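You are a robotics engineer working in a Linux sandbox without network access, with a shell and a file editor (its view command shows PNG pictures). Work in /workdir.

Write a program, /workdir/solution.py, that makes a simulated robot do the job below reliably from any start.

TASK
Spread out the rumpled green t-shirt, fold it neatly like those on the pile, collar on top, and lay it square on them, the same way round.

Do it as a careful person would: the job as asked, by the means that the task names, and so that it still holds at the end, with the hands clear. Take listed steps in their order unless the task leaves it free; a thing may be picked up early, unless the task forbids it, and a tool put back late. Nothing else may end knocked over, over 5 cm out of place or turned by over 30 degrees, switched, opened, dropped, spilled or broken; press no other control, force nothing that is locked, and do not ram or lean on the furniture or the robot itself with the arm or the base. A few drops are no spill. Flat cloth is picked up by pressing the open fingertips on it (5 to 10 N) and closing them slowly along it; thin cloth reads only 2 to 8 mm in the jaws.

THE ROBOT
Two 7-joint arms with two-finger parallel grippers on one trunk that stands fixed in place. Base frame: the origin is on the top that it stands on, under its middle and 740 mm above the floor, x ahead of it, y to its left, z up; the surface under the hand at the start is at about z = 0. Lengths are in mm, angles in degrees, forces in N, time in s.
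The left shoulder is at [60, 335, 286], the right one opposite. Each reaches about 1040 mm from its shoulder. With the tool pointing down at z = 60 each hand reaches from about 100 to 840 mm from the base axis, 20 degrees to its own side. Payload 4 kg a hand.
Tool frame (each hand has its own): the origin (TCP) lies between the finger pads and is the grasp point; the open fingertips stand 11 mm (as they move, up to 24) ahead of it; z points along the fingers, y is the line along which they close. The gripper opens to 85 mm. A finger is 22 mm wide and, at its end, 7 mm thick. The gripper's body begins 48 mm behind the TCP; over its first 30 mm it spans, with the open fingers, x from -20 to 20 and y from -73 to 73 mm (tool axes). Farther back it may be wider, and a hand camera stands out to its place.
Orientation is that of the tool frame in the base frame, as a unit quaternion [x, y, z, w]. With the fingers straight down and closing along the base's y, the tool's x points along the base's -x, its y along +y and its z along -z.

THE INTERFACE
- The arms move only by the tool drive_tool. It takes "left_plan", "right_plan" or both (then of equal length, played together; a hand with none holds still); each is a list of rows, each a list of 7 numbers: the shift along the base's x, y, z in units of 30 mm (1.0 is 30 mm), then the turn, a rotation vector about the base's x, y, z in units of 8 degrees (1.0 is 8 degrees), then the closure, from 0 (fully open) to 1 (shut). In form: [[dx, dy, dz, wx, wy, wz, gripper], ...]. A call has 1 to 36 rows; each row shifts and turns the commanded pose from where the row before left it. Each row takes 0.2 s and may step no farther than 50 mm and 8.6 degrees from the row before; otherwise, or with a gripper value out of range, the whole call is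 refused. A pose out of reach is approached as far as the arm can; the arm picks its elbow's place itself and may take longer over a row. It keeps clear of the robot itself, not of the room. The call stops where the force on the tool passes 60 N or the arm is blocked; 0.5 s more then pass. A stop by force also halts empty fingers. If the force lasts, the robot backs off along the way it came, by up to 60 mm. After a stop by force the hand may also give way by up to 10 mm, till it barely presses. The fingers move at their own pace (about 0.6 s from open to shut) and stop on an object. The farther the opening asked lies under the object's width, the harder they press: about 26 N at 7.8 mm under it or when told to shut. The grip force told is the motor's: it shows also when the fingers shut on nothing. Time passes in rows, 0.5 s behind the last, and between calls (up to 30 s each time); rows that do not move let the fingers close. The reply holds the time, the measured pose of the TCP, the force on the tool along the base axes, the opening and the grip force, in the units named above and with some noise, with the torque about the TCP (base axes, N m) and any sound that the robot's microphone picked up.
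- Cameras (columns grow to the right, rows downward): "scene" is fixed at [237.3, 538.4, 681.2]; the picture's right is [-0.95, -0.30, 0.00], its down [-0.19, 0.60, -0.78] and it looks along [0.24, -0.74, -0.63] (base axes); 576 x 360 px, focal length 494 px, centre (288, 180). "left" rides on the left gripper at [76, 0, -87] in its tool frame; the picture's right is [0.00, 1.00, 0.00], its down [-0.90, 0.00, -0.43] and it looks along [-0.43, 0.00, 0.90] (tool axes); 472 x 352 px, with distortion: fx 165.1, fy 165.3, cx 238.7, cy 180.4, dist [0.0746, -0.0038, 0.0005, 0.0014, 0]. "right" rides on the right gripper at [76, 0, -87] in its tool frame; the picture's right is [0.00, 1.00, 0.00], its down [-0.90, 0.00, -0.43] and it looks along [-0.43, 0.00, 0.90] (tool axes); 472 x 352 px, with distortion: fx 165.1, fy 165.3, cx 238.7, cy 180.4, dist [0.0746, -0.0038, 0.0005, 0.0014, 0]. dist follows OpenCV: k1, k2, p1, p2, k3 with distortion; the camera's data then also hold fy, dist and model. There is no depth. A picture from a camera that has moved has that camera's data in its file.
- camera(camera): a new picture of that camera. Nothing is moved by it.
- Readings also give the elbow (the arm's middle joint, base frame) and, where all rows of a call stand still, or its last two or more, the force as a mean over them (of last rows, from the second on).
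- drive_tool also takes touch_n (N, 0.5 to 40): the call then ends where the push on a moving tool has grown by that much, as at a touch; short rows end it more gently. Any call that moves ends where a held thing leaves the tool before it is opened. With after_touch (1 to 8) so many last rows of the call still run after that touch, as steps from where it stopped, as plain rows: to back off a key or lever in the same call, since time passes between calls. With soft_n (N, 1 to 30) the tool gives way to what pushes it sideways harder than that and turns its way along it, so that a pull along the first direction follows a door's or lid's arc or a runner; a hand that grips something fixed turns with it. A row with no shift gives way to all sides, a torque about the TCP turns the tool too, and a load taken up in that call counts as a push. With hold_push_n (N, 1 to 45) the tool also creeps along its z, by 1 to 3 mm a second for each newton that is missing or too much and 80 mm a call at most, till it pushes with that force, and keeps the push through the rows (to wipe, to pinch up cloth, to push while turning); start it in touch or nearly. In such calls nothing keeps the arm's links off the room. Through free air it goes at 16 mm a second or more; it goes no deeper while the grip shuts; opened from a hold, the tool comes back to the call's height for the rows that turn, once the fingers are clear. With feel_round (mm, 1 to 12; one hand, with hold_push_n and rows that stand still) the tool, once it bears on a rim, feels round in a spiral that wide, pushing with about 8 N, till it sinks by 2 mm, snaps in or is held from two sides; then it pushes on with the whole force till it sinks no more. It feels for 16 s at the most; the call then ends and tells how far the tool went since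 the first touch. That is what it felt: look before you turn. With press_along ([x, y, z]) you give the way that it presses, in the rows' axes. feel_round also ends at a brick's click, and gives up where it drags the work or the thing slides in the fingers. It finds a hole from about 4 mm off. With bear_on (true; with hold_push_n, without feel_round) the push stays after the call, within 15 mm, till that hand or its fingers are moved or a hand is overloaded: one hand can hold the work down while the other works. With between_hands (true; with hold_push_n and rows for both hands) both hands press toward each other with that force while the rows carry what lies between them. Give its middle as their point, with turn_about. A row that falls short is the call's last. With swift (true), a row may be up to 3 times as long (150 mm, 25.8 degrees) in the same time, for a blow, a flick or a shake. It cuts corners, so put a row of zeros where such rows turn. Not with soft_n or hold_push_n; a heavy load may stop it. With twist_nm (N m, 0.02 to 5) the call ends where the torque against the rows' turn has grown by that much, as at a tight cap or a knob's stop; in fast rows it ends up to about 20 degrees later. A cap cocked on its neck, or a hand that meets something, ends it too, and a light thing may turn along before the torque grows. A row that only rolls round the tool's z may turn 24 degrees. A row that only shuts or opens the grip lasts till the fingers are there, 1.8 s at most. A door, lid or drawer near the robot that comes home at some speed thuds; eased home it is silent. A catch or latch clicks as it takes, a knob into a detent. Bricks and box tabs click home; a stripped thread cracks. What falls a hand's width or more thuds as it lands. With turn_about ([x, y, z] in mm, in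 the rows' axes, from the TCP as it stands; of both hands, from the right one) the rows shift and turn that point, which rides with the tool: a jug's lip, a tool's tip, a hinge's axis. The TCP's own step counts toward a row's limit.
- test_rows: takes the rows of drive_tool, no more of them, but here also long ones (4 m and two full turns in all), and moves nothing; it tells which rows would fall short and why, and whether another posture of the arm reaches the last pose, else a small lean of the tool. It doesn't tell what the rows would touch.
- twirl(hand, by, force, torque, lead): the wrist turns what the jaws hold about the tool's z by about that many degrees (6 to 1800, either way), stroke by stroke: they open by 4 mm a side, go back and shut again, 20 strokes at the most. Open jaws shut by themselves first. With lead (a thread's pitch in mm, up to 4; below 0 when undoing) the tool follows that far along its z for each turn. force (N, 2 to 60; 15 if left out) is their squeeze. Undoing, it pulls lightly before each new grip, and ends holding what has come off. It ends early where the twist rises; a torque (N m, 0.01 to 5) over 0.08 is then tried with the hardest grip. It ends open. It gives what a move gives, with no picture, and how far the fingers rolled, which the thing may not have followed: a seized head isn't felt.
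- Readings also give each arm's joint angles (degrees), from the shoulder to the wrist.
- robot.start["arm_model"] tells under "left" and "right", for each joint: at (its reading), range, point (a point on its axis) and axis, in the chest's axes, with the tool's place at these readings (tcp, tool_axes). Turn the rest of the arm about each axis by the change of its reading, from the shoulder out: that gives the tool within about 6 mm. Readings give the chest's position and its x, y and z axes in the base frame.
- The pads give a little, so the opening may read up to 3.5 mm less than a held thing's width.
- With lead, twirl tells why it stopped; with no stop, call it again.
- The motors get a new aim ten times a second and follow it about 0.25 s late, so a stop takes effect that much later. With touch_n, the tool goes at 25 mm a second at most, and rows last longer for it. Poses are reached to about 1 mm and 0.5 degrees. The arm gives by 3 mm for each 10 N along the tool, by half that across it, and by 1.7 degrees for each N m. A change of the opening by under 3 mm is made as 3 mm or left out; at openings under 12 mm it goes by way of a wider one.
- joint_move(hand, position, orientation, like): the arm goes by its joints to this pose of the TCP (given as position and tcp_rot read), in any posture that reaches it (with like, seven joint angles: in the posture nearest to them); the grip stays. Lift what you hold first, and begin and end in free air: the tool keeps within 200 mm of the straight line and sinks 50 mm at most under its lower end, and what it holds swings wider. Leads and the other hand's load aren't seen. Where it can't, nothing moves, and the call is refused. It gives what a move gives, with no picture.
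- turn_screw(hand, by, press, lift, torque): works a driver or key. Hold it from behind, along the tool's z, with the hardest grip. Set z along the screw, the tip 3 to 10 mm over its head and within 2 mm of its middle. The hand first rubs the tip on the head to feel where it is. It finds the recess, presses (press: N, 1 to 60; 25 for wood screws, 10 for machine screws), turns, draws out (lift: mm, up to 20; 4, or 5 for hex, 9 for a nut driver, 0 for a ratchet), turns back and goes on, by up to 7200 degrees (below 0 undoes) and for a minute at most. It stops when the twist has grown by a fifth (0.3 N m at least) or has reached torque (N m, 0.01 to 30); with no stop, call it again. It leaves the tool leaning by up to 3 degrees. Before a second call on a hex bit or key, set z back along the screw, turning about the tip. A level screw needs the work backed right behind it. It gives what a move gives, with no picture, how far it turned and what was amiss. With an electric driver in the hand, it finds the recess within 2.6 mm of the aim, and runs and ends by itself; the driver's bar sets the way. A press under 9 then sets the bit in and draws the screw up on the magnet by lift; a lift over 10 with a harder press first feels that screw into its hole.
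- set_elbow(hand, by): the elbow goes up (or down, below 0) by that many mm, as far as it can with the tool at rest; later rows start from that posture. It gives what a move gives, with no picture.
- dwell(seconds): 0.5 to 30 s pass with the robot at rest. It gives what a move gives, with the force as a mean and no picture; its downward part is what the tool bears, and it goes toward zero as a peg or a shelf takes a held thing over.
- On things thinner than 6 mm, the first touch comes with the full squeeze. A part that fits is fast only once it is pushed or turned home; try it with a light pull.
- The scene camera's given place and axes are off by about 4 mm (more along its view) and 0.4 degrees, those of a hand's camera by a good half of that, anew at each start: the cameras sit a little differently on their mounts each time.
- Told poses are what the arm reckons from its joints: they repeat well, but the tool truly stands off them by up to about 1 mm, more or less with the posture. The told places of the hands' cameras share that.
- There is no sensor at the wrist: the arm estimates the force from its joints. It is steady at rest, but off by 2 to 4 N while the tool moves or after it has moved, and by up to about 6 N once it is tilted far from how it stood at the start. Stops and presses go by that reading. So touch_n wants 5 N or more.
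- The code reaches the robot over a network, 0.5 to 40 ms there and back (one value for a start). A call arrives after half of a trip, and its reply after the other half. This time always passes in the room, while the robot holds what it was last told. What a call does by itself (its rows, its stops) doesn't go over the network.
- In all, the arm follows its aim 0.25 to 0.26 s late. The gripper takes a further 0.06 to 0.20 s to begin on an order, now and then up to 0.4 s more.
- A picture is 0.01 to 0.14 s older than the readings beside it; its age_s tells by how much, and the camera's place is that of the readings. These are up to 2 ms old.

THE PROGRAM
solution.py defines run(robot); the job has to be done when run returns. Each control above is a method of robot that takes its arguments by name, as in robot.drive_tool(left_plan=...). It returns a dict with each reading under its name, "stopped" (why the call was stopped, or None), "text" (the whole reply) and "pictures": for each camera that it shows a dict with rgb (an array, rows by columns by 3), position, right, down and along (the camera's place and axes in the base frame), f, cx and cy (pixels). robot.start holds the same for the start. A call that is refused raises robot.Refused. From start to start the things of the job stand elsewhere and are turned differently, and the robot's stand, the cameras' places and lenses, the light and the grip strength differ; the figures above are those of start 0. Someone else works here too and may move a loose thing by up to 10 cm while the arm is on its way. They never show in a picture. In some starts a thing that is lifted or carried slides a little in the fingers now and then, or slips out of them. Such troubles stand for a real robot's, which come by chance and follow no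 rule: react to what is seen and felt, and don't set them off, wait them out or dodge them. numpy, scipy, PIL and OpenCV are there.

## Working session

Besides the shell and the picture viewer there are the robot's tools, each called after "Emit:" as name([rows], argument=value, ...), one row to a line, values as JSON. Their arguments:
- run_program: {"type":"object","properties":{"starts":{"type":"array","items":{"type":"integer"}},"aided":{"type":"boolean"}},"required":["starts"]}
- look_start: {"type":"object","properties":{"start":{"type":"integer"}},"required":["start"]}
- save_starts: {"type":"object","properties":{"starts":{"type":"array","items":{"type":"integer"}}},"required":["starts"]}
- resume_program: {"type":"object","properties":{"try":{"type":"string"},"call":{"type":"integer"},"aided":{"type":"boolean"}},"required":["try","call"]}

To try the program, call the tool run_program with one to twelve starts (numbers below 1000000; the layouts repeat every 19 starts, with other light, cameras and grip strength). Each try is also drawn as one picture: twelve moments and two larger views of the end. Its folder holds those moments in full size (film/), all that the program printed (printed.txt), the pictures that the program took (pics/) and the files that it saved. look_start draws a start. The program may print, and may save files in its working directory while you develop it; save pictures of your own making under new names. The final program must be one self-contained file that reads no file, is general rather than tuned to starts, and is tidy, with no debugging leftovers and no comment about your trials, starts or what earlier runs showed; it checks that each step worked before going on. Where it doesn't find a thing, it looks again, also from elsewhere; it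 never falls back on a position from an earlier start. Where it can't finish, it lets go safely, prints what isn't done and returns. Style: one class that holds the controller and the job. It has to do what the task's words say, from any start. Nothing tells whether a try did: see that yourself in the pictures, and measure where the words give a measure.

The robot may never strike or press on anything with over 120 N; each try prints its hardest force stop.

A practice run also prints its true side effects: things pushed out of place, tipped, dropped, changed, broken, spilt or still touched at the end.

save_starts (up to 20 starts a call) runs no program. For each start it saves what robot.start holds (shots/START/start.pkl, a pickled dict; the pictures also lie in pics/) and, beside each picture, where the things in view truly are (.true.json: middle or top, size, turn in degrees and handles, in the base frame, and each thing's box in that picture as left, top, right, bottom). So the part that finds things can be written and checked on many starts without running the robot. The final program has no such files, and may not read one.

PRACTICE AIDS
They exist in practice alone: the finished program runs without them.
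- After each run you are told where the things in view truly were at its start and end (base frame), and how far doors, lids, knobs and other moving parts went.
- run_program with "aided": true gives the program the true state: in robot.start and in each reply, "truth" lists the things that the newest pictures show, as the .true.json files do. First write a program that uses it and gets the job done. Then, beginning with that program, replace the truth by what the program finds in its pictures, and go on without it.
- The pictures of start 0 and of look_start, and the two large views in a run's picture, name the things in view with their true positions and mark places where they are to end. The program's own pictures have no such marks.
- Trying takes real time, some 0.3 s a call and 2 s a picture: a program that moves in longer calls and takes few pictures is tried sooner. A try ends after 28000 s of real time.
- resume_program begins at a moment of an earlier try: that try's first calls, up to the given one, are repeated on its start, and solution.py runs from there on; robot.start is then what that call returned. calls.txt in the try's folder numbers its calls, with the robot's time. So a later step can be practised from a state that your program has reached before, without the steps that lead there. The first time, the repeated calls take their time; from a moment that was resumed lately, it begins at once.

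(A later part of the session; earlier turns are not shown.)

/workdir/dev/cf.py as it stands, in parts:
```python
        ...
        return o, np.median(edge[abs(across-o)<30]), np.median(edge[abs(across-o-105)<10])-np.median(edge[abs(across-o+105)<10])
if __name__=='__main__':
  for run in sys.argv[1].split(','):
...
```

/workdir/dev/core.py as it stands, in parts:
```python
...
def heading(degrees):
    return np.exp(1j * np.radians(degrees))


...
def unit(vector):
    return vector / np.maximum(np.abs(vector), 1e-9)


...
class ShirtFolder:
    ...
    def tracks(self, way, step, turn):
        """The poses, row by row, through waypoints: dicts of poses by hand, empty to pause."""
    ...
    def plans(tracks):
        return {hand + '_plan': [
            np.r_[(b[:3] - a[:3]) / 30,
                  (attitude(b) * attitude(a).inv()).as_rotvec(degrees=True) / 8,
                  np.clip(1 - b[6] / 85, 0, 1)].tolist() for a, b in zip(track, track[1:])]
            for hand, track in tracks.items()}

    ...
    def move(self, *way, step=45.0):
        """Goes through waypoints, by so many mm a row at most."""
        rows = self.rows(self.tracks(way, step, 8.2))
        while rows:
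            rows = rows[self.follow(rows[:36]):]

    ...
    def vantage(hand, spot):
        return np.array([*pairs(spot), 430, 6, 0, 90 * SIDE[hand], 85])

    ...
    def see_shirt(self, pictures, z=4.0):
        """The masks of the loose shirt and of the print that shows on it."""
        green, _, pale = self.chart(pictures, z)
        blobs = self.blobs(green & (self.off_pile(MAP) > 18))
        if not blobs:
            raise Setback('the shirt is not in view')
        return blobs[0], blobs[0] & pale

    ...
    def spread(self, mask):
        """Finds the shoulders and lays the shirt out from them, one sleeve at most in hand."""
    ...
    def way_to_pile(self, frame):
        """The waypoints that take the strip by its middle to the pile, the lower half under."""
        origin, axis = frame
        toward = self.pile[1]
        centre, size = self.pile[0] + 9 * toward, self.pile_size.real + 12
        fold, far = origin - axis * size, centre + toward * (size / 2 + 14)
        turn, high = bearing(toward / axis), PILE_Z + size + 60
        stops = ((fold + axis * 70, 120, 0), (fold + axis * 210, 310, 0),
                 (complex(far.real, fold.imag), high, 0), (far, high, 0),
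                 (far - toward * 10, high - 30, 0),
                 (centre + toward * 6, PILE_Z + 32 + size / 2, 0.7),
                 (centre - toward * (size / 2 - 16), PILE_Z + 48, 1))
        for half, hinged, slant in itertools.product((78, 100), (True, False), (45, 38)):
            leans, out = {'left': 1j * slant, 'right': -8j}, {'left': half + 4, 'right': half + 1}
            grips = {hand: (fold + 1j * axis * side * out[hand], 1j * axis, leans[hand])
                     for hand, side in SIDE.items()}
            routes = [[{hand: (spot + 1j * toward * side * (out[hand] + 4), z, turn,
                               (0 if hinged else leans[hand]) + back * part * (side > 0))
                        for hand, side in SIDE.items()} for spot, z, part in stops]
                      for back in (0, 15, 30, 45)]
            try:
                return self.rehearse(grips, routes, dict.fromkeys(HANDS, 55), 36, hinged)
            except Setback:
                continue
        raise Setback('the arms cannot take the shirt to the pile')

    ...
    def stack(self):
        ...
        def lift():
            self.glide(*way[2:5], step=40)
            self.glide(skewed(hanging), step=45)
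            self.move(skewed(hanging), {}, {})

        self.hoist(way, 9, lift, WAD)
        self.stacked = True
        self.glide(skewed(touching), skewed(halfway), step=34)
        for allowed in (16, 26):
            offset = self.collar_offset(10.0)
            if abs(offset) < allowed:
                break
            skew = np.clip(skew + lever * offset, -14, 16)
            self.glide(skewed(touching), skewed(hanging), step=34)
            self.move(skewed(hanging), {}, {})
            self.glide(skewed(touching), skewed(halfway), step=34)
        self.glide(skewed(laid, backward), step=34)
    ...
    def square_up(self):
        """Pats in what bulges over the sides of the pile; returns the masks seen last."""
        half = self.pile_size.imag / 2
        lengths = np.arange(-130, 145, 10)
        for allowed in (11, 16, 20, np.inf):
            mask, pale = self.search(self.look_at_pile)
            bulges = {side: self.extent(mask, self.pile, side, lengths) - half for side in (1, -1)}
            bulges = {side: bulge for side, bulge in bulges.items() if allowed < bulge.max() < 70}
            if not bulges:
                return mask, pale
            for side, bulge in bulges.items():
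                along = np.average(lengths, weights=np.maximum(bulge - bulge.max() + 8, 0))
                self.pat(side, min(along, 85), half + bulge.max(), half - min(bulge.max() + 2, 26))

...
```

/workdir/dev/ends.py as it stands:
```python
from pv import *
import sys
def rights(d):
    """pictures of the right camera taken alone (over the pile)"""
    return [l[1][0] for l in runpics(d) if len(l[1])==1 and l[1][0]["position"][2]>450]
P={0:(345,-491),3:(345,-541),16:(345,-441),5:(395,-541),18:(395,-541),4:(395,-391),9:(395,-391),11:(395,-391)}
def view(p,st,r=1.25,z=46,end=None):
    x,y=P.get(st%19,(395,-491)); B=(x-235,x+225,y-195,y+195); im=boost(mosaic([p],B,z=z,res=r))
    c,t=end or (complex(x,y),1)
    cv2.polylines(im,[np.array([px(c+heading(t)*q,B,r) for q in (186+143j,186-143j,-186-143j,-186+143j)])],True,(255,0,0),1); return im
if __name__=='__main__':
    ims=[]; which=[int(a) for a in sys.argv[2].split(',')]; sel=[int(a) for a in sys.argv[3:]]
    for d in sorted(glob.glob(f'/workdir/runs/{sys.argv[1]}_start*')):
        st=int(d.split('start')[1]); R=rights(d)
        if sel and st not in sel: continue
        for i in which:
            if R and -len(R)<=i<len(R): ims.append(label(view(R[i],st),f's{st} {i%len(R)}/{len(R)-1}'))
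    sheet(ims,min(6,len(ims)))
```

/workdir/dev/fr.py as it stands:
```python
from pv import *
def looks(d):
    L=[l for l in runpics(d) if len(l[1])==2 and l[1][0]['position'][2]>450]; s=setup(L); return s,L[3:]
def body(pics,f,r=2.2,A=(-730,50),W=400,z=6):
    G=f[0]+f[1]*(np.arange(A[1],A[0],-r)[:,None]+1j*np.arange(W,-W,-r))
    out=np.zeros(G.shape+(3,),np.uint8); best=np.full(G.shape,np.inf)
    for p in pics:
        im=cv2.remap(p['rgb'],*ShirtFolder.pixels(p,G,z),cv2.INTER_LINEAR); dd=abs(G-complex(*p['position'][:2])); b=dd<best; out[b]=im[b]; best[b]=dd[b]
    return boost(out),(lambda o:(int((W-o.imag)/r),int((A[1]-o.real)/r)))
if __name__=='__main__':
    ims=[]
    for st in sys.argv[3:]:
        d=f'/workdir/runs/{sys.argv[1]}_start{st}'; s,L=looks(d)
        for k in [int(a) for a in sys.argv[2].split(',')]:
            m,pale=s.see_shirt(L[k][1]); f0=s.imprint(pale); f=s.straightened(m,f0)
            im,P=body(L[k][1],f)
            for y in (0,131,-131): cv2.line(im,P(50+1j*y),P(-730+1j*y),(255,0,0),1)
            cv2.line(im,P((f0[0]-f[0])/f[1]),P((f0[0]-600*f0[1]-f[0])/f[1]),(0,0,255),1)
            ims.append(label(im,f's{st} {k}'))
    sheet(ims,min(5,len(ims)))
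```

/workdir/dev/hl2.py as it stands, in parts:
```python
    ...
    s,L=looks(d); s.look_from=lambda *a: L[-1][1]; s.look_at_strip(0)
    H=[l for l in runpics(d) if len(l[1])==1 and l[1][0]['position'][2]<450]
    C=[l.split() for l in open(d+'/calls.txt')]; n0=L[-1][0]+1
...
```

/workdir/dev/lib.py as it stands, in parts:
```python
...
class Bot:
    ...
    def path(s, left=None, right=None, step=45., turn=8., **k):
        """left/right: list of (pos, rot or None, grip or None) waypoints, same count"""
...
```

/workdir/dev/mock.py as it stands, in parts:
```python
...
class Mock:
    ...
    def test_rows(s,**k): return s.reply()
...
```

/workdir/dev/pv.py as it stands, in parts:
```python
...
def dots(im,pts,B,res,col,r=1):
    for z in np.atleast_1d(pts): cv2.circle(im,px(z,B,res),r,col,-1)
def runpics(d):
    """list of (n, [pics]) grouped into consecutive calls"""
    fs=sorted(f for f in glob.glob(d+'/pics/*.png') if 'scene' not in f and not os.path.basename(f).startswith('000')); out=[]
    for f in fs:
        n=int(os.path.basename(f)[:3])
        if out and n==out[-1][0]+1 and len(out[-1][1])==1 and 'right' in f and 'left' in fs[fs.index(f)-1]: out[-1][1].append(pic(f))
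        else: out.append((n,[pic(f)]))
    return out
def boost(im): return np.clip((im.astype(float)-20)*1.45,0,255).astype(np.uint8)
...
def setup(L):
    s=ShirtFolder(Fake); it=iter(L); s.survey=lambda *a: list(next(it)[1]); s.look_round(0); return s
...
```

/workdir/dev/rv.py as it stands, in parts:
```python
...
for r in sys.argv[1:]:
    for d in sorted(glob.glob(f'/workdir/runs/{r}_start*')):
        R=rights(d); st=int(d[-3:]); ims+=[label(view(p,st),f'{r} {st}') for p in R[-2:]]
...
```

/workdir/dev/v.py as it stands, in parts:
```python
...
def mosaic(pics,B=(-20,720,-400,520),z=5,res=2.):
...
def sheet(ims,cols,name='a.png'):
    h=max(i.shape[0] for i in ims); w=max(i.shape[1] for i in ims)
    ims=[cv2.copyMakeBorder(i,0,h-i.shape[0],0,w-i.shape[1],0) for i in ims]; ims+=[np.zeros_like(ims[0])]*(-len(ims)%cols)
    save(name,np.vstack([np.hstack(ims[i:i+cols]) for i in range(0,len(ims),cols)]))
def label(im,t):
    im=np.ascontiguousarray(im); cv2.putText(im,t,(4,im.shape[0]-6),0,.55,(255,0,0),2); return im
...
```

```bash
cd /workdir/dev; python - <<'E'
s=open('core.py').read()
def rep(a,b):
    global s
    assert s.count(a)==1,a
    s=s.replace(a,b)
rep("centre, size = self.pile[0] + 9 * toward, self.pile_size.real + 12","centre, size = self.pile[0] + (8 + 6j) * toward, self.pile_size.real + 12")
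rep("for allowed in (16, 26):","for allowed in (20, 28):")
open('core.py','w').write(s)
E
cat > exp_z.py <<'E'
import sys; sys.path.insert(0,'/workdir/dev')
from core import *
class Z(ShirtFolder):
    def feasible(s,way):
        tr=s.tracks(way,2000,100); r=s.robot.test_rows(**s.plans(tr)); ok='fall short' not in r['text']; s.n+=1
        if not ok and s.n==1: s.first=f"({len(tr['left'])-1} rows) "+r['text'][:s.chars]; s.way=way
        return ok
def run(robot):
    s=Z(robot); s.wall=696.; s.pile_size=357.3+278.6j; s.chars=420
    for c,wall in ((341.3-541.9j,696),(391-541j,746),(341-441j,696),(341-491j,696)):
        s.wall=wall
        s.move({'left':s.vantage('left',425+70j),'right':s.vantage('right',complex(425,c.imag))})
        for d in (-1-6j+2,-14j,0,4,-4,6j):
            s.pile=(c+d,heading(1.27)); s.n=0; s.first=''
            try: s.way_to_pile((complex(wall-16,25.5),heading(1.32)))
            except Setback as e: print(e)
            print(c+d,s.n,s.first)
            if s.first:
                if s.chars>200: print(np.round([w['left'][:6] for w in s.way]))
                s.chars=130
E
cp exp_z.py ../solution.py
```

```text
(no output)
```

Emit:
run_program(starts=[3], aided=true)

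```text
start 3: the program ran to its end; ended at 10 s after 103 calls; force stops 0; side effects: none; picture: runs/065_start3/film.png
truly, at the start (base frame, mm): green t-shirt middle [306.0, -22.0, 9.0], its own corners (two of the hem, then the upper outer ends) [[229.0, -146.0, 10.0], [388.0, -112.0, 38.0], [363.0, -299.0, 1.0], [209.0, -42.0, 7.0]], the middle of its top edge [525.0, 50.0, 2.0], 39% lying open; folded green t-shirt middle [345.0, -541.0, 29.0], turned -89.0 degrees; folded green t-shirt middle [363.0, -548.0, 9.0], turned -91.0 degrees
truly, at the end (base frame, mm): green t-shirt middle [306.0, -22.0, 9.0], its own corners (two of the hem, then the upper outer ends) [[229.0, -146.0, 10.0], [388.0, -112.0, 38.0], [363.0, -299.0, 1.0], [209.0, -42.0, 7.0]], the middle of its top edge [525.0, 50.0, 2.0], 39% lying open; folded green t-shirt middle [345.0, -541.0, 29.0], turned -89.0 degrees; folded green t-shirt middle [363.0, -548.0, 9.0], turned -91.0 degrees
(342.3-547.9j) 33 (9 rows) left hand would fall short: row 6, 7, 8 (row 6: joint 4 at its end (1 is at the shoulder); short by 10.0 mm and 1.0 degrees; another posture of the arm reaches the last pose)
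[[ 309.   99.  121.   -1.   22.   91.]
 [ 309.   99.   36.   -1.   22.   91.]
 [ 379.  105.  120.   -0.   22.   91.]
 [ 519.  108.  310.   -0.   22.   91.]
 [ 547.  103.  457.   -0.   22.   91.]
 [ 547. -451.  457.  -71.   28.   74.]
 [ 537. -452.  427.  -66.   27.   75.]
 [ 354. -456.  245.  -17.   22.   88.]
 [ 180. -459.   76.   16.   23.   95.]]
(341.3-555.9j) 33 (9 rows) left hand would fall short: row 6, 7, 8 (row 6: joint 4 at its end (1 is at the shoulder); short by 21.0 mm and 3.0 degrees; anoth
(341.3-541.9j) 1 
(345.3-541.9j) 1 
(337.3-541.9j) 1 
(341.3-535.9j) 1 
(392-547j) 1 
(391-555j) 1 
(391-541j) 1 
(395-541j) 1 
(387-541j) 1 
(391-535j) 1 
(342-447j) 3 (9 rows) left hand would fall short: row 9 (row 9: the arm would meet the robot's body; short by 6.0 mm and 0.0 degrees; no clear posture r
(341-455j) 3 (9 rows) left hand would fall short: row 9 (row 9: the arm would meet the robot's body; short by 6.0 mm and 0.0 degrees; no clear posture r
(341-441j) 3 (9 rows) left hand would fall short: row 9 (row 9: the arm would meet the robot's body; short by 9.0 mm and 0.0 degrees; no clear posture r
(345-441j) 2 (9 rows) left hand would fall short: row 9 (row 9: the arm would meet the robot's body; short by 5.0 mm and 0.0 degrees; no clear posture r
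(337-441j) 3 (9 rows) left hand would fall short: row 9 (row 9: the arm would meet the robot's body; short by 12.0 mm and 1.0 degrees; no clear posture 
(341-435j) 3 (9 rows) left hand would fall short: row 9 (row 9: the arm would meet the robot's body; short by 9.0 mm and 0.0 degrees; no clear posture r
(342-497j) 1 
(341-505j) 1 
(341-491j) 1 
(345-491j) 1 
(337-491j) 1 
(341-485j) 1
```

```bash
cd /workdir/dev; python - <<'E'
s=open('core.py').read()
def rep(a,b):
    global s
    assert s.count(a)==1,a
    s=s.replace(a,b)
rep("for half, hinged, slant in itertools.product((78, 100), (True, False), (45, 38)):","for hinged, half, slant in itertools.product((True, False), (78, 88, 100), (45, 38)):")
rep("for allowed in (11, 16, 20, np.inf):","for allowed in (13, 16, 20, np.inf):")
open('core.py','w').write(s)
E
diff core_064.py core.py; python mock.py core.py 064_start383 064_start381 | tail -3; cp core.py ../solution.py
```

```text
829c829
<         centre, size = self.pile[0] + 9 * toward, self.pile_size.real + 12
---
>         centre, size = self.pile[0] + (8 + 6j) * toward, self.pile_size.real + 12
837c837
<         for half, hinged, slant in itertools.product((78, 100), (True, False), (45, 38)):
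---
>         for hinged, half, slant in itertools.product((True, False), (78, 88, 100), (45, 38)):
901c901
<         for allowed in (16, 26):
---
>         for allowed in (20, 28):
930c930
<         for allowed in (11, 16, 20, np.inf):
---
>         for allowed in (13, 16, 20, np.inf):
Left side folded, right side folded.
The shirt lies folded on the pile.
  t 134 calls 78
```

Emit:
run_program(starts=[390,391,392,393,394,395,396,397,398,399,400,401])

```text
start 390: the program ran to its end; ended at 163 s after 84 calls; force stops 0; side effects: none; picture: runs/066_start390/film.png
truly, at the start (base frame, mm): green t-shirt middle [402.0, 8.0, 9.0], its own corners (two of the hem, then the upper outer ends) [[371.0, -136.0, 10.0], [510.0, -50.0, 38.0], [548.0, -235.0, 1.0], [317.0, -44.0, 7.0]], the middle of its top edge [585.0, 148.0, 2.0], 39% lying open; folded green t-shirt middle [395.0, -491.0, 29.0], turned -89.0 degrees; folded green t-shirt middle [413.0, -498.0, 9.0], turned -91.0 degrees
truly, at the end (base frame, mm): green t-shirt middle [389.0, -487.0, 53.0], its own corners (two of the hem, then the upper outer ends) [[505.0, -408.0, 49.0], [503.0, -557.0, 42.0], [494.0, -503.0, 43.0], [479.0, -442.0, 45.0]], the middle of its top edge [578.0, -482.0, 41.0], 29% lying open; folded green t-shirt middle [395.0, -491.0, 29.0], turned -89.0 degrees; folded green t-shirt middle [413.0, -498.0, 9.0], turned -91.0 degrees
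truly, parts that move: plant carton left top flap turns from 90 (shut) to 0 (open) degrees: 0 at the start, 0 to 0 on the way, 0 at the end; plant carton front top flap turns from 90 (shut) to 0 (open) degrees: 0 at the start, 0 to 0 on the way, 0 at the end
Left side untidy, right side untidy.
Left side sleeve in, right side open.
Left side open, right side open.
Left side folded, right side open.
Left side folded, right side folded.
The shirt lies folded on the pile.

start 391: the program ran to its end; ended at 151 s after 68 calls; force stops 0; side effects: none; picture: runs/066_start391/film.png
truly, at the start (base frame, mm): green t-shirt middle [410.0, 139.0, 9.0], its own corners (two of the hem, then the upper outer ends) [[324.0, 20.0, 10.0], [486.0, 44.0, 38.0], [448.0, -141.0, 1.0], [311.0, 125.0, 7.0]], the middle of its top edge [633.0, 197.0, 2.0], 39% lying open; folded green t-shirt middle [395.0, -391.0, 29.0], turned -89.0 degrees; folded green t-shirt middle [413.0, -398.0, 9.0], turned -91.0 degrees
truly, at the end (base frame, mm): green t-shirt middle [392.0, -390.0, 55.0], its own corners (two of the hem, then the upper outer ends) [[511.0, -331.0, 46.0], [499.0, -470.0, 49.0], [521.0, -437.0, 41.0], [487.0, -356.0, 47.0]], the middle of its top edge [583.0, -370.0, 40.0], 29% lying open; folded green t-shirt middle [395.0, -391.0, 29.0], turned -89.0 degrees; folded green t-shirt middle [413.0, -398.0, 9.0], turned -91.0 degrees
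truly, parts that move: plant carton left top flap turns from 90 (shut) to 0 (open) degrees: 0 at the start, 0 to 0 on the way, 0 at the end; plant carton front top flap turns from 90 (shut) to 0 (open) degrees: 0 at the start, 0 to 0 on the way, 0 at the end; plant carton left wall turns from 90 (shut) to 0 (open) degrees: 2 at the start, 2 to 2 on the way, 2 at the end
Left side untidy, right side untidy.
Left side open, right side open.
Left side folded, right side open.
Left side folded, right side folded.
The shirt lies folded on the pile.

start 392: the program ran to its end; ended at 171 s after 89 calls; force stops 0; side effects: none; picture: runs/066_start392/film.png
truly, at the start (base frame, mm): green t-shirt middle [434.0, 36.0, 9.0], its own corners (two of the hem, then the upper outer ends) [[335.0, -73.0, 10.0], [499.0, -68.0, 38.0], [440.0, -248.0, 1.0], [335.0, 33.0, 7.0]], the middle of its top edge [663.0, 67.0, 2.0], 39% lying open; folded green t-shirt middle [395.0, -491.0, 29.0], turned -89.0 degrees; folded green t-shirt middle [413.0, -498.0, 9.0], turned -91.0 degrees
truly, at the end (base frame, mm): green t-shirt middle [385.0, -487.0, 52.0], its own corners (two of the hem, then the upper outer ends) [[510.0, -396.0, 48.0], [502.0, -563.0, 49.0], [508.0, -527.0, 42.0], [467.0, -464.0, 53.0]], the middle of its top edge [576.0, -467.0, 41.0], 30% lying open; folded green t-shirt middle [395.0, -491.0, 29.0], turned -89.0 degrees; folded green t-shirt middle [413.0, -497.0, 9.0], turned -91.0 degrees
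truly, parts that move: plant carton left top flap turns from 90 (shut) to 0 (open) degrees: 0 at the start, 0 to 0 on the way, 0 at the end; plant carton front top flap turns from 90 (shut) to 0 (open) degrees: 0 at the start, 0 to 0 on the way, 0 at the end
Left side untidy, right side untidy.
Left side sleeve in, right side open.
Left side open, right side open.
Left side folded, right side open.
Left side folded, right side folded.
The shirt lies folded on the pile.

start 393: the program ran to its end; ended at 141 s after 68 calls; force stops 0; side effects: none; picture: runs/066_start393/film.png
truly, at the start (base frame, mm): green t-shirt middle [342.0, 33.0, 9.0], its own corners (two of the hem, then the upper outer ends) [[320.0, -112.0, 10.0], [453.0, -18.0, 38.0], [504.0, -200.0, 1.0], [260.0, -25.0, 7.0]], the middle of its top edge [515.0, 185.0, 2.0], 39% lying open; folded green t-shirt middle [395.0, -491.0, 29.0], turned -89.0 degrees; folded green t-shirt middle [413.0, -498.0, 9.0], turned -91.0 degrees
truly, at the end (base frame, mm): green t-shirt middle [380.0, -490.0, 54.0], its own corners (two of the hem, then the upper outer ends) [[517.0, -414.0, 47.0], [491.0, -535.0, 46.0], [474.0, -518.0, 57.0], [474.0, -451.0, 53.0]], the middle of its top edge [563.0, -480.0, 41.0], 28% lying open; folded green t-shirt middle [395.0, -491.0, 29.0], turned -89.0 degrees; folded green t-shirt middle [413.0, -498.0, 9.0], turned -91.0 degrees
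Left side untidy, right side untidy.
Left side open, right side open.
Left side folded, right side open.
Left side folded, right side folded.
The shirt lies folded on the pile.

start 394: the program ran to its end; ended at 169 s after 84 calls; force stops 0; side effects: none; picture: runs/066_start394/film.png
truly, at the start (base frame, mm): green t-shirt middle [380.0, 16.0, 9.0], its own corners (two of the hem, then the upper outer ends) [[311.0, -113.0, 10.0], [468.0, -68.0, 38.0], [455.0, -257.0, 1.0], [284.0, -11.0, 7.0]], the middle of its top edge [594.0, 102.0, 2.0], 39% lying open; folded green t-shirt middle [395.0, -491.0, 29.0], turned -89.0 degrees; folded green t-shirt middle [413.0, -498.0, 9.0], turned -91.0 degrees
truly, at the end (base frame, mm): green t-shirt middle [384.0, -483.0, 52.0], its own corners (two of the hem, then the upper outer ends) [[501.0, -405.0, 41.0], [473.0, -550.0, 56.0], [499.0, -514.0, 41.0], [467.0, -429.0, 50.0]], the middle of its top edge [577.0, -473.0, 41.0], 29% lying open; folded green t-shirt middle [395.0, -491.0, 29.0], turned -89.0 degrees; folded green t-shirt middle [413.0, -498.0, 9.0], turned -91.0 degrees
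Left side untidy, right side untidy.
Left side sleeve in, right side open.
Left side open, right side open.
Left side folded, right side open.
Left side folded, right side folded.
The shirt lies folded on the pile.

start 395: the program ran to its end; ended at 145 s after 73 calls; force stops 0; side effects: none; picture: runs/066_start395/film.png
truly, at the start (base frame, mm): green t-shirt middle [364.0, -3.0, 9.0], its own corners (two of the hem, then the upper outer ends) [[315.0, -141.0, 10.0], [463.0, -74.0, 38.0], [478.0, -262.0, 1.0], [273.0, -44.0, 7.0]], the middle of its top edge [563.0, 113.0, 2.0], 39% lying open; folded green t-shirt middle [395.0, -491.0, 29.0], turned -89.0 degrees
truly, at the end (base frame, mm): green t-shirt middle [384.0, -489.0, 55.0], its own corners (two of the hem, then the upper outer ends) [[495.0, -433.0, 51.0], [477.0, -554.0, 43.0], [493.0, -510.0, 44.0], [486.0, -439.0, 56.0]], the middle of its top edge [570.0, -487.0, 41.0], 29% lying open
truly, parts that move: plant carton left top flap turns from 90 (shut) to 0 (open) degrees: 0 at the start, 0 to 0 on the way, 0 at the end; plant carton front top flap turns from 90 (shut) to 0 (open) degrees: 0 at the start, 0 to 0 on the way, 0 at the end; plant carton left wall turns from 90 (shut) to 0 (open) degrees: 2 at the start, 2 to 2 on the way, 2 at the end
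Left side untidy, right side untidy.
Left side open, right side open.
Left side folded, right side open.
Left side folded, right side folded.
The shirt lies folded on the pile.

start 396: the program ran to its end; ended at 169 s after 88 calls; force stops 0; side effects: none; picture: runs/066_start396/film.png
truly, at the start (base frame, mm): green t-shirt middle [395.0, 64.0, 9.0], its own corners (two of the hem, then the upper outer ends) [[312.0, -57.0, 10.0], [473.0, -30.0, 38.0], [439.0, -216.0, 1.0], [296.0, 48.0, 7.0]], the middle of its top edge [617.0, 126.0, 2.0], 39% lying open; folded green t-shirt middle [345.0, -441.0, 29.0], turned -89.0 degrees; folded green t-shirt middle [363.0, -448.0, 9.0], turned -91.0 degrees
truly, at the end (base frame, mm): green t-shirt middle [336.0, -440.0, 53.0], its own corners (two of the hem, then the upper outer ends) [[456.0, -328.0, 43.0], [454.0, -507.0, 42.0], [450.0, -474.0, 47.0], [427.0, -400.0, 44.0]], the middle of its top edge [530.0, -429.0, 41.0], 29% lying open
truly, parts that move: plant carton left top flap turns from 90 (shut) to 0 (open) degrees: 0 at the start, 0 to 0 on the way, 0 at the end; plant carton front top flap turns from 90 (shut) to 0 (open) degrees: 0 at the start, 0 to 0 on the way, 0 at the end
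Left side untidy, right side untidy.
Left side sleeve in, right side open.
Left side open, right side open.
Left side folded, right side open.
Left side folded, right side folded.
The shirt lies folded on the pile.

start 397: the program ran to its end; ended at 123 s after 56 calls; force stops 0; side effects: none; picture: runs/066_start397/film.png
truly, at the start (base frame, mm): green t-shirt middle [358.0, 30.0, 9.0], its own corners (two of the hem, then the upper outer ends) [[318.0, -111.0, 10.0], [462.0, -34.0, 38.0], [490.0, -221.0, 1.0], [270.0, -17.0, 7.0]], the middle of its top edge [549.0, 160.0, 2.0], 39% lying open; folded green t-shirt middle [395.0, -491.0, 29.0], turned -89.0 degrees; folded green t-shirt middle [413.0, -498.0, 9.0], turned -91.0 degrees
truly, at the end (base frame, mm): green t-shirt middle [461.0, -48.0, 15.0], its own corners (two of the hem, then the upper outer ends) [[322.0, 113.0, 8.0], [519.0, 147.0, 2.0], [438.0, -227.0, 13.0], [301.0, -130.0, 13.0]], the middle of its top edge [657.0, -158.0, 2.0], 41% lying open
Left side untidy, right side untidy.
Setback: the right hand has lost the cloth
Left side untidy, right side untidy.
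Left side untidy, right side untidy.
Setback: the fold at the shoulder does not show
Left side untidy, right side untidy.
Not done with the shirt: it is not folded and not on the pile.

start 398: the program ran to its end; ended at 199 s after 92 calls; force stops 0; side effects: none; picture: runs/066_start398/film.png
truly, at the start (base frame, mm): green t-shirt middle [426.0, -6.0, 9.0], its own corners (two of the hem, then the upper outer ends) [[315.0, -102.0, 10.0], [477.0, -117.0, 38.0], [397.0, -288.0, 1.0], [326.0, 4.0, 7.0]], the middle of its top edge [656.0, -3.0, 2.0], 39% lying open; folded green t-shirt middle [395.0, -541.0, 29.0], turned -89.0 degrees; folded green t-shirt middle [413.0, -548.0, 9.0], turned -91.0 degrees
truly, at the end (base frame, mm): green t-shirt middle [382.0, -541.0, 55.0], its own corners (two of the hem, then the upper outer ends) [[498.0, -427.0, 65.0], [458.0, -625.0, 41.0], [480.0, -613.0, 53.0], [465.0, -508.0, 48.0]], the middle of its top edge [581.0, -531.0, 42.0], 30% lying open; folded green t-shirt middle [395.0, -541.0, 29.0], turned -89.0 degrees
truly, parts that move: plant carton left top flap turns from 90 (shut) to 0 (open) degrees: 0 at the start, 0 to 0 on the way, 0 at the end; plant carton front top flap turns from 90 (shut) to 0 (open) degrees: 0 at the start, 0 to 0 on the way, 0 at the end; plant carton left wall turns from 90 (shut) to 0 (open) degrees: 2 at the start, 2 to 2 on the way, 2 at the end
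Left side untidy, right side untidy.
Left side sleeve in, right side open.
Left side open, right side open.
Left side folded, right side open.
Left side folded, right side folded.
The shirt lies folded on the pile.

start 399: the program ran to its end; ended at 169 s after 88 calls; force stops 0; side effects: none; picture: runs/066_start399/film.png
truly, at the start (base frame, mm): green t-shirt middle [368.0, 57.0, 9.0], its own corners (two of the hem, then the upper outer ends) [[257.0, -39.0, 10.0], [419.0, -54.0, 38.0], [339.0, -225.0, 1.0], [268.0, 67.0, 7.0]], the middle of its top edge [598.0, 60.0, 2.0], 39% lying open; folded green t-shirt middle [345.0, -491.0, 29.0], turned -89.0 degrees; folded green t-shirt middle [363.0, -498.0, 9.0], turned -91.0 degrees
truly, at the end (base frame, mm): green t-shirt middle [331.0, -491.0, 53.0], its own corners (two of the hem, then the upper outer ends) [[454.0, -415.0, 44.0], [440.0, -544.0, 46.0], [440.0, -506.0, 45.0], [424.0, -455.0, 44.0]], the middle of its top edge [524.0, -478.0, 41.0], 29% lying open; folded green t-shirt middle [345.0, -491.0, 29.0], turned -89.0 degrees; folded green t-shirt middle [363.0, -498.0, 9.0], turned -91.0 degrees
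truly, parts that move: plant carton left top flap turns from 90 (shut) to 0 (open) degrees: 0 at the start, 0 to 0 on the way, 0 at the end; plant carton front top flap turns from 90 (shut) to 0 (open) degrees: 0 at the start, 0 to 0 on the way, 0 at the end; plant carton left wall turns from 90 (shut) to 0 (open) degrees: 2 at the start, 2 to 2 on the way, 2 at the end
Left side untidy, right side untidy.
Left side sleeve in, right side open.
Left side open, right side open.
Left side folded, right side open.
Left side folded, right side folded.
The shirt lies folded on the pile.

start 400: the program ran to its end; ended at 170 s after 83 calls; force stops 0; side effects: none; picture: runs/066_start400/film.png
truly, at the start (base frame, mm): green t-shirt middle [357.0, -19.0, 9.0], its own corners (two of the hem, then the upper outer ends) [[294.0, -151.0, 10.0], [449.0, -99.0, 38.0], [445.0, -288.0, 1.0], [262.0, -50.0, 7.0]], the middle of its top edge [566.0, 78.0, 2.0], 39% lying open; folded green t-shirt middle [395.0, -491.0, 29.0], turned -89.0 degrees; folded green t-shirt middle [413.0, -498.0, 9.0], turned -91.0 degrees
truly, at the end (base frame, mm): green t-shirt middle [385.0, -479.0, 55.0], its own corners (two of the hem, then the upper outer ends) [[480.0, -424.0, 59.0], [497.0, -519.0, 46.0], [501.0, -528.0, 47.0], [480.0, -440.0, 59.0]], the middle of its top edge [576.0, -463.0, 41.0], 28% lying open; folded green t-shirt middle [395.0, -491.0, 29.0], turned -89.0 degrees
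Left side untidy, right side untidy.
Left side sleeve in, right side open.
Left side open, right side open.
Left side folded, right side open.
Left side folded, right side folded.
The shirt lies folded on the pile.

start 401: the program ran to its end; ended at 176 s after 89 calls; force stops 0; side effects: none; picture: runs/066_start401/film.png
truly, at the start (base frame, mm): green t-shirt middle [388.0, 4.0, 9.0], its own corners (two of the hem, then the upper outer ends) [[342.0, -135.0, 10.0], [489.0, -65.0, 38.0], [507.0, -253.0, 1.0], [298.0, -38.0, 7.0]], the middle of its top edge [585.0, 124.0, 2.0], 39% lying open; folded green t-shirt middle [395.0, -491.0, 29.0], turned -89.0 degrees
truly, at the end (base frame, mm): green t-shirt middle [384.0, -485.0, 53.0], its own corners (two of the hem, then the upper outer ends) [[496.0, -379.0, 43.0], [486.0, -542.0, 57.0], [491.0, -504.0, 43.0], [471.0, -455.0, 44.0]], the middle of its top edge [571.0, -478.0, 41.0], 29% lying open; folded green t-shirt middle [395.0, -491.0, 29.0], turned -89.0 degrees; folded green t-shirt middle [413.0, -498.0, 9.0], turned -91.0 degrees
Left side untidy, right side untidy.
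Left side sleeve in, right side open.
Left side open, right side open.
Left side folded, right side open.
Left side folded, right side folded.
The shirt lies folded on the pile.
```

```bash
cd /workdir/dev; cp core.py core_066.py; python me.py 066; python cf.py 066; python ends.py 066 -1; cat ../runs/066_start397/calls.txt | awk '{printf "%s:%s%s ", $1,$2,substr($4,1,1)}'
```

```text
           far  near nearm  Lmax  Rmax  Lmid  Rmid    Lf    Rf     W   Len
     390    12   -15   -13     7    10     4    -4    -9   -18   302   371
     391    13   -13    -7     8     7     4    -9     6   -22   301   378
     392    11    -6    -4    17     5     6    -7     6   -20   308   380
     393     4    -7    -5     0     4    -7    -8   -11   -16   290   372
     394     7    -4    -2    15     5     5   -11     8   -21   306   376
     395     6    -9    -4     7     7     0    -1    -6   -18   300   374
     396    14   -10    -8     4     9     2    -1    -3   -16   299   378
     397   -15   -19   -18    13   -18    17   -37    12   -37   281   339
     398     0     8    18     5    14     1     2    -4    -4   305   390
     399     9     2     5    11    10     2     3   -12    -3   307   386
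     400    10    -5    -3    10   -10     5   -21    -2   -22   286   379
     401     9    -7    -5     9     4     5    -8    -5   -20   299   376
median       9    -7    -4     8     6     4    -7    -4   -19   300   377
390 10 half [] 10 y205 t9  laid 2 y181 t9  end 2 y181
391 11 half [] 6 y209 t13  laid 12 y186 t-4  end 12 y186
392 12 half [] 14 y202 t-6  laid 18 y181 t3  end 18 y181
393 13 half [] 6 y199 t4  laid 6 y166 t16  end 4 y166
394 14 half [] 12 y209 t12  laid 10 y181 t16  end 12 y180
395 15 half [] 6 y205 t19  laid -6 y174 t19  end -2 y174
396 16 half [] 2 y202 t11  laid 6 y184 t2  end 4 y184
397 the print does not show
398 18 half [28] -4 y203 t25  laid -12 y186 t26  end -4 y185
399 0 half [] 10 y203 t1  laid -70 y0 t0  end 8 y180
400 1 half [] 14 y203 t17  laid 24 y181 t7  end 22 y181
401 2 half [] 16 y202 t-23  laid 12 y176 t-2  end 10 y174
1:2.9d 2:2.9c 3:2.9c 4:5.0d 5:5.0c 6:5.0c 7:6.0d 8:6.0c 9:6.0c 10:6.3t 11:6.4t 12:6.5t 13:6.5t 14:6.6t 15:6.7t 16:6.8t 17:6.8t 18:6.9t 19:7.0t 20:7.0t 21:11.6d 22:13.3d 23:20.4d 24:25.7d 25:30.4d 26:33.6d 27:41.3d 28:42.8d 29:46.4d 30:50.3d 31:50.3c 32:50.3c 33:51.0t 34:51.1t 35:51.2t 36:51.3t 37:51.5t 38:58.0d 39:59.7d 40:67.0d 41:74.9d 42:76.6d 43:89.5d 44:95.1d 45:97.4d 46:103.9d 47:109.2d 48:111.1d 49:117.0d 50:117.0c 51:117.0c 52:119.7d 53:122.0d 54:122.9d 55:122.9c 56:122.9c 
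```

View /workdir/dev/a.png

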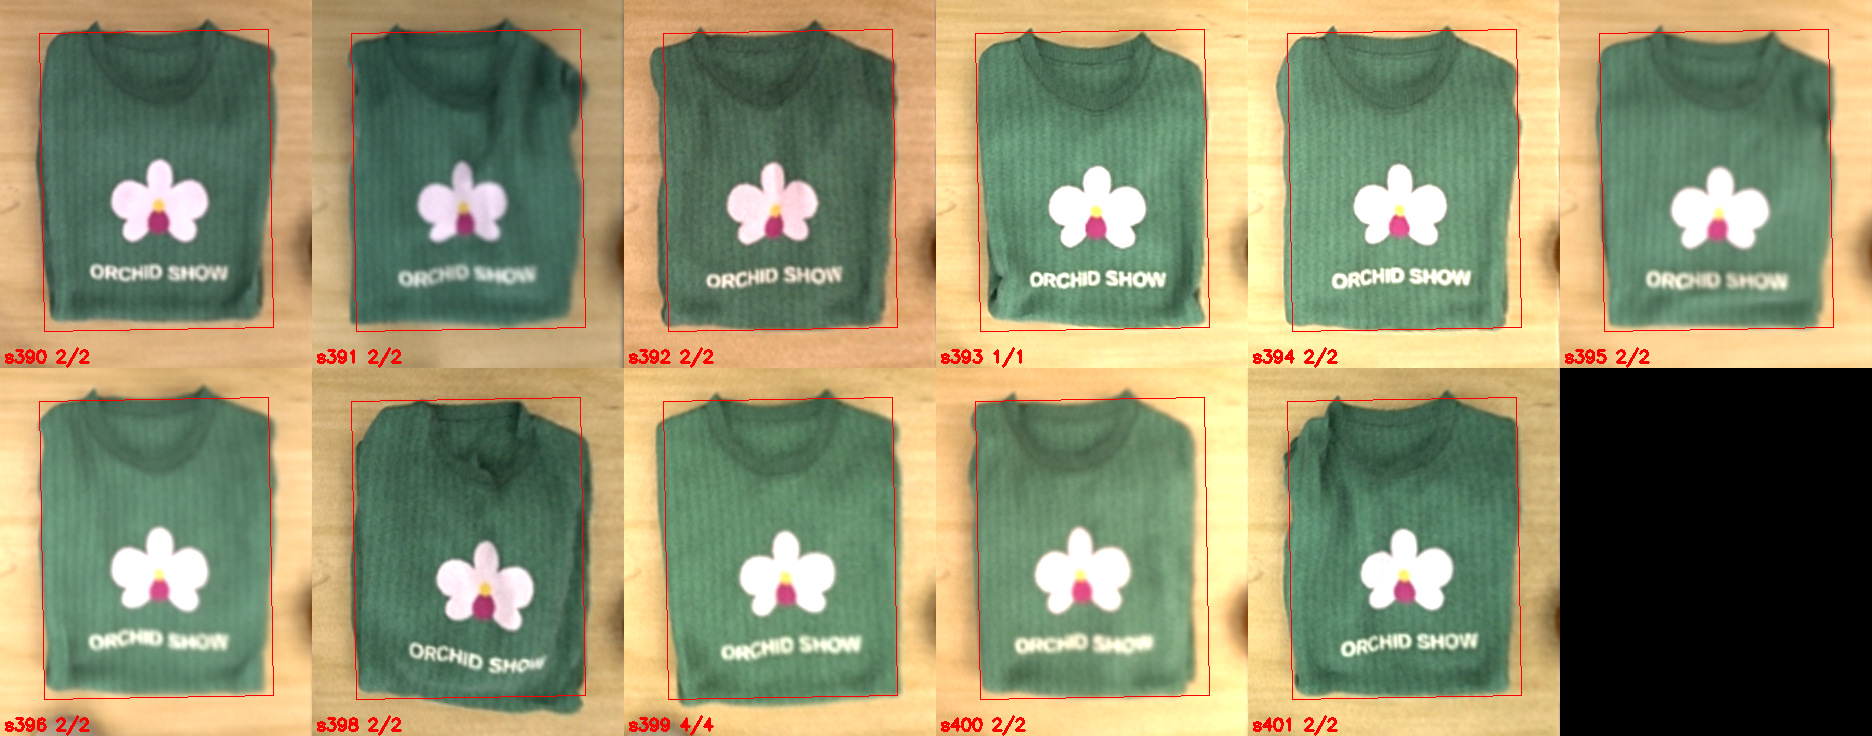

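View /workdir/runs/066_start397/film.png

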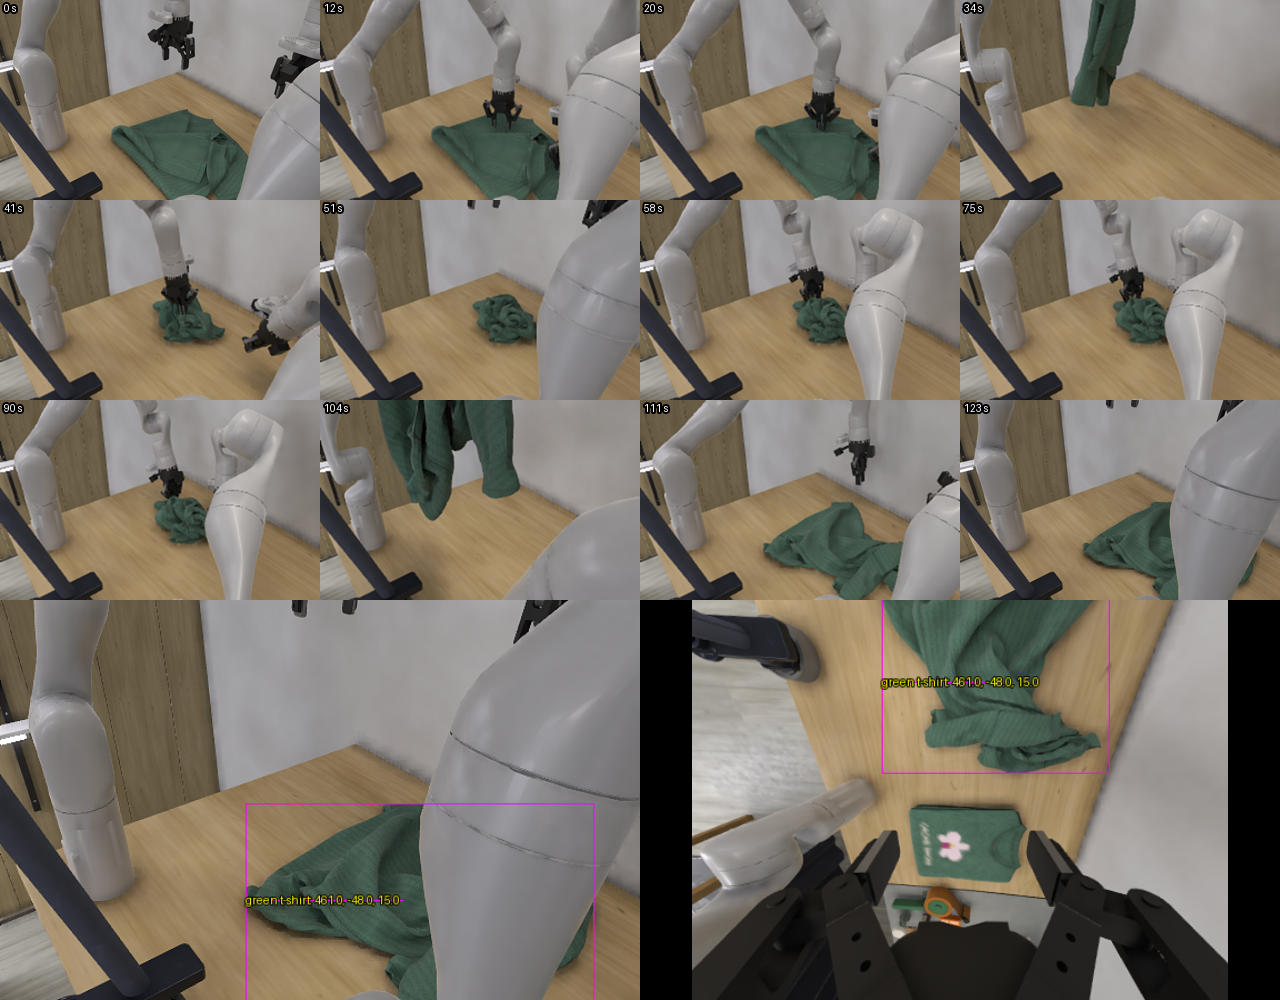

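```bash
cd /workdir/dev; cat > sp.py <<'E'
from pv import *
from multiprocessing import Pool
def one(d):
    L=[l for l in runpics(d) if len(l[1])==2 and l[1][0]['position'][2]>450]; s=setup(L); m,_=s.see_shirt(L[2][1]); G={}
    s.hang_and_lay=lambda g:G.update(g); s.spread(m)
    (l,_,ol),(r,_,orr)=G.values(); b=ol-orr; span=complex(b.real,abs(b.imag)*1.04); loose=unit(span)*min(abs(l-r),abs(span)-30); most=(span.imag-loose.imag)/2
    C=[x.split() for x in open(d+'/calls.txt')]; k=[c[3] for c in C]; i=k.index('test_rows')
    while k[i]=='test_rows': i+=1
    T=np.diff([float(c[1]) for c in C[i-1:i+7]])
    im=None
    if d[-3:] in sys.argv[2:]:
        B=(150,740,-330,330); im=boost(mosaic(L[2][1],B,z=5,res=1.5)); dots(im,[l,r],B,1.5,(255,0,0),4); label(im,d[-3:])
    return int(d[-3:])%19,f'{d[-3:]} L{int(d[-3:])%19} own {ol.imag:.0f} {orr.imag:.0f} span {span.imag:.0f} most {most:.0f} exp {np.ceil(most/5)*.2+.5:.1f} T '+' '.join(f'{t:.1f}' for t in T),im
if __name__=='__main__':
    R=Pool(4).map(one,[d for r in sys.argv[1].split(',') for d in sorted(glob.glob(f'/workdir/runs/{r}_start*'))])
    for r in sorted(R,key=lambda r:r[:2]): print(r[1])
    sheet([r[2] for r in R if r[2] is not None],3)
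E
python sp.py 062,064,066 359 378 397
```

```text
361 L0 own 165 -280 span 462 most 100 exp 4.5 T 3.7 1.7 8.0 4.1 4.6 5.5 5.9
380 L0 own 165 -280 span 462 most 101 exp 4.7 T 4.4 1.7 8.1 4.2 4.7 5.5 5.8
399 L0 own 165 -280 span 462 most 96 exp 4.5 T 3.8 1.7 8.1 4.2 4.5 5.4 5.7
362 L1 own 165 -280 span 462 most 103 exp 4.7 T 4.4 1.7 7.2 5.2 4.7 5.7 5.8
381 L1 own 165 -280 span 462 most 102 exp 4.7 T 4.3 1.7 7.6 5.2 4.8 5.7 6.5
400 L1 own 165 -280 span 462 most 106 exp 4.9 T 4.3 1.8 8.1 5.1 5.0 5.9 6.5
363 L2 own 165 -280 span 462 most 98 exp 4.5 T 4.5 1.7 7.4 5.1 4.5 5.7 5.8
382 L2 own 165 -280 span 462 most 98 exp 4.5 T 4.3 1.7 7.5 5.1 4.5 5.6 5.7
401 L2 own 165 -280 span 462 most 103 exp 4.7 T 4.5 1.7 1.7 8.1 5.3 4.7 5.7
364 L3 own 165 -280 span 462 most 102 exp 4.7 T 4.3 2.3 7.1 4.9 4.7 6.4 5.7
383 L3 own 165 -280 span 462 most 97 exp 4.5 T 4.1 1.7 7.3 5.0 4.5 5.6 5.9
365 L4 own 165 -280 span 462 most 99 exp 4.5 T 4.9 1.7 1.8 7.1 4.9 4.5 6.6
384 L4 own 165 -280 span 462 most 100 exp 4.7 T 4.9 1.7 9.3 4.9 4.8 9.3 5.9
385 L5 own 165 -280 span 462 most 105 exp 4.7 T 3.9 1.8 2.3 4.8 4.7 7.4 6.5
386 L6 own 165 -280 span 462 most 100 exp 4.7 T 4.5 1.7 8.0 5.4 4.7 5.5 5.7
387 L7 own 165 -280 span 462 most 98 exp 4.5 T 4.7 1.7 7.4 4.5 4.7 5.6 5.8
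388 L8 own 165 -280 span 462 most 97 exp 4.5 T 5.1 1.7 5.3 5.1 4.5 6.3 5.7
389 L9 own 165 -280 span 462 most 97 exp 4.5 T 4.1 1.8 1.7 8.3 4.8 4.6 7.1
390 L10 own 165 -280 span 462 most 102 exp 4.7 T 4.7 1.7 4.5 5.4 4.7 5.7 5.7
391 L11 own 165 -280 span 462 most 103 exp 4.7 T 3.9 1.8 8.5 4.8 4.7 6.4 1.4
354 L12 own 165 -280 span 462 most 98 exp 4.5 T 4.0 1.7 7.5 4.5 4.5 5.5 6.0
392 L12 own 165 -280 span 462 most 103 exp 4.7 T 4.1 1.7 7.9 4.6 4.7 5.5 5.9
355 L13 own 165 -280 span 462 most 101 exp 4.7 T 4.7 1.7 2.5 5.5 4.7 5.7 5.9
393 L13 own 165 -280 span 462 most 99 exp 4.5 T 4.9 1.7 7.1 5.6 4.5 5.6 5.7
356 L14 own 165 -280 span 462 most 98 exp 4.5 T 4.1 1.7 1.7 7.1 4.9 4.5 5.6
394 L14 own 165 -280 span 462 most 105 exp 4.9 T 4.3 1.7 1.7 8.0 4.9 4.9 5.6
357 L15 own 165 -280 span 462 most 102 exp 4.7 T 4.5 1.7 7.1 5.1 4.7 5.8 5.7
395 L15 own 165 -280 span 462 most 102 exp 4.7 T 4.5 1.7 8.5 5.3 4.7 5.7 5.7
358 L16 own 165 -280 span 462 most 100 exp 4.7 T 4.3 1.7 7.9 5.1 4.7 5.5 5.7
396 L16 own 165 -280 span 462 most 100 exp 4.5 T 3.9 1.7 7.9 4.9 4.5 5.5 5.5
359 L17 own 165 -280 span 462 most 104 exp 4.7 T 4.5 1.7 8.4 5.4 4.7 5.5 5.8
378 L17 own 165 -280 span 462 most 100 exp 4.5 T 4.5 1.7 7.4 5.3 4.6 5.5 5.8
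397 L17 own 165 -280 span 462 most 101 exp 4.7 T 4.6 1.7 7.1 5.3 4.7 3.2 7.7
360 L18 own 165 -280 span 462 most 96 exp 4.5 T 4.4 1.8 7.3 4.8 5.3 7.3 5.7
379 L18 own 165 -280 span 462 most 100 exp 4.7 T 3.7 1.7 3.5 4.4 4.7 5.5 5.7
398 L18 own 165 -280 span 462 most 94 exp 4.3 T 4.5 1.7 8.1 4.7 4.3 5.5 5.7
```

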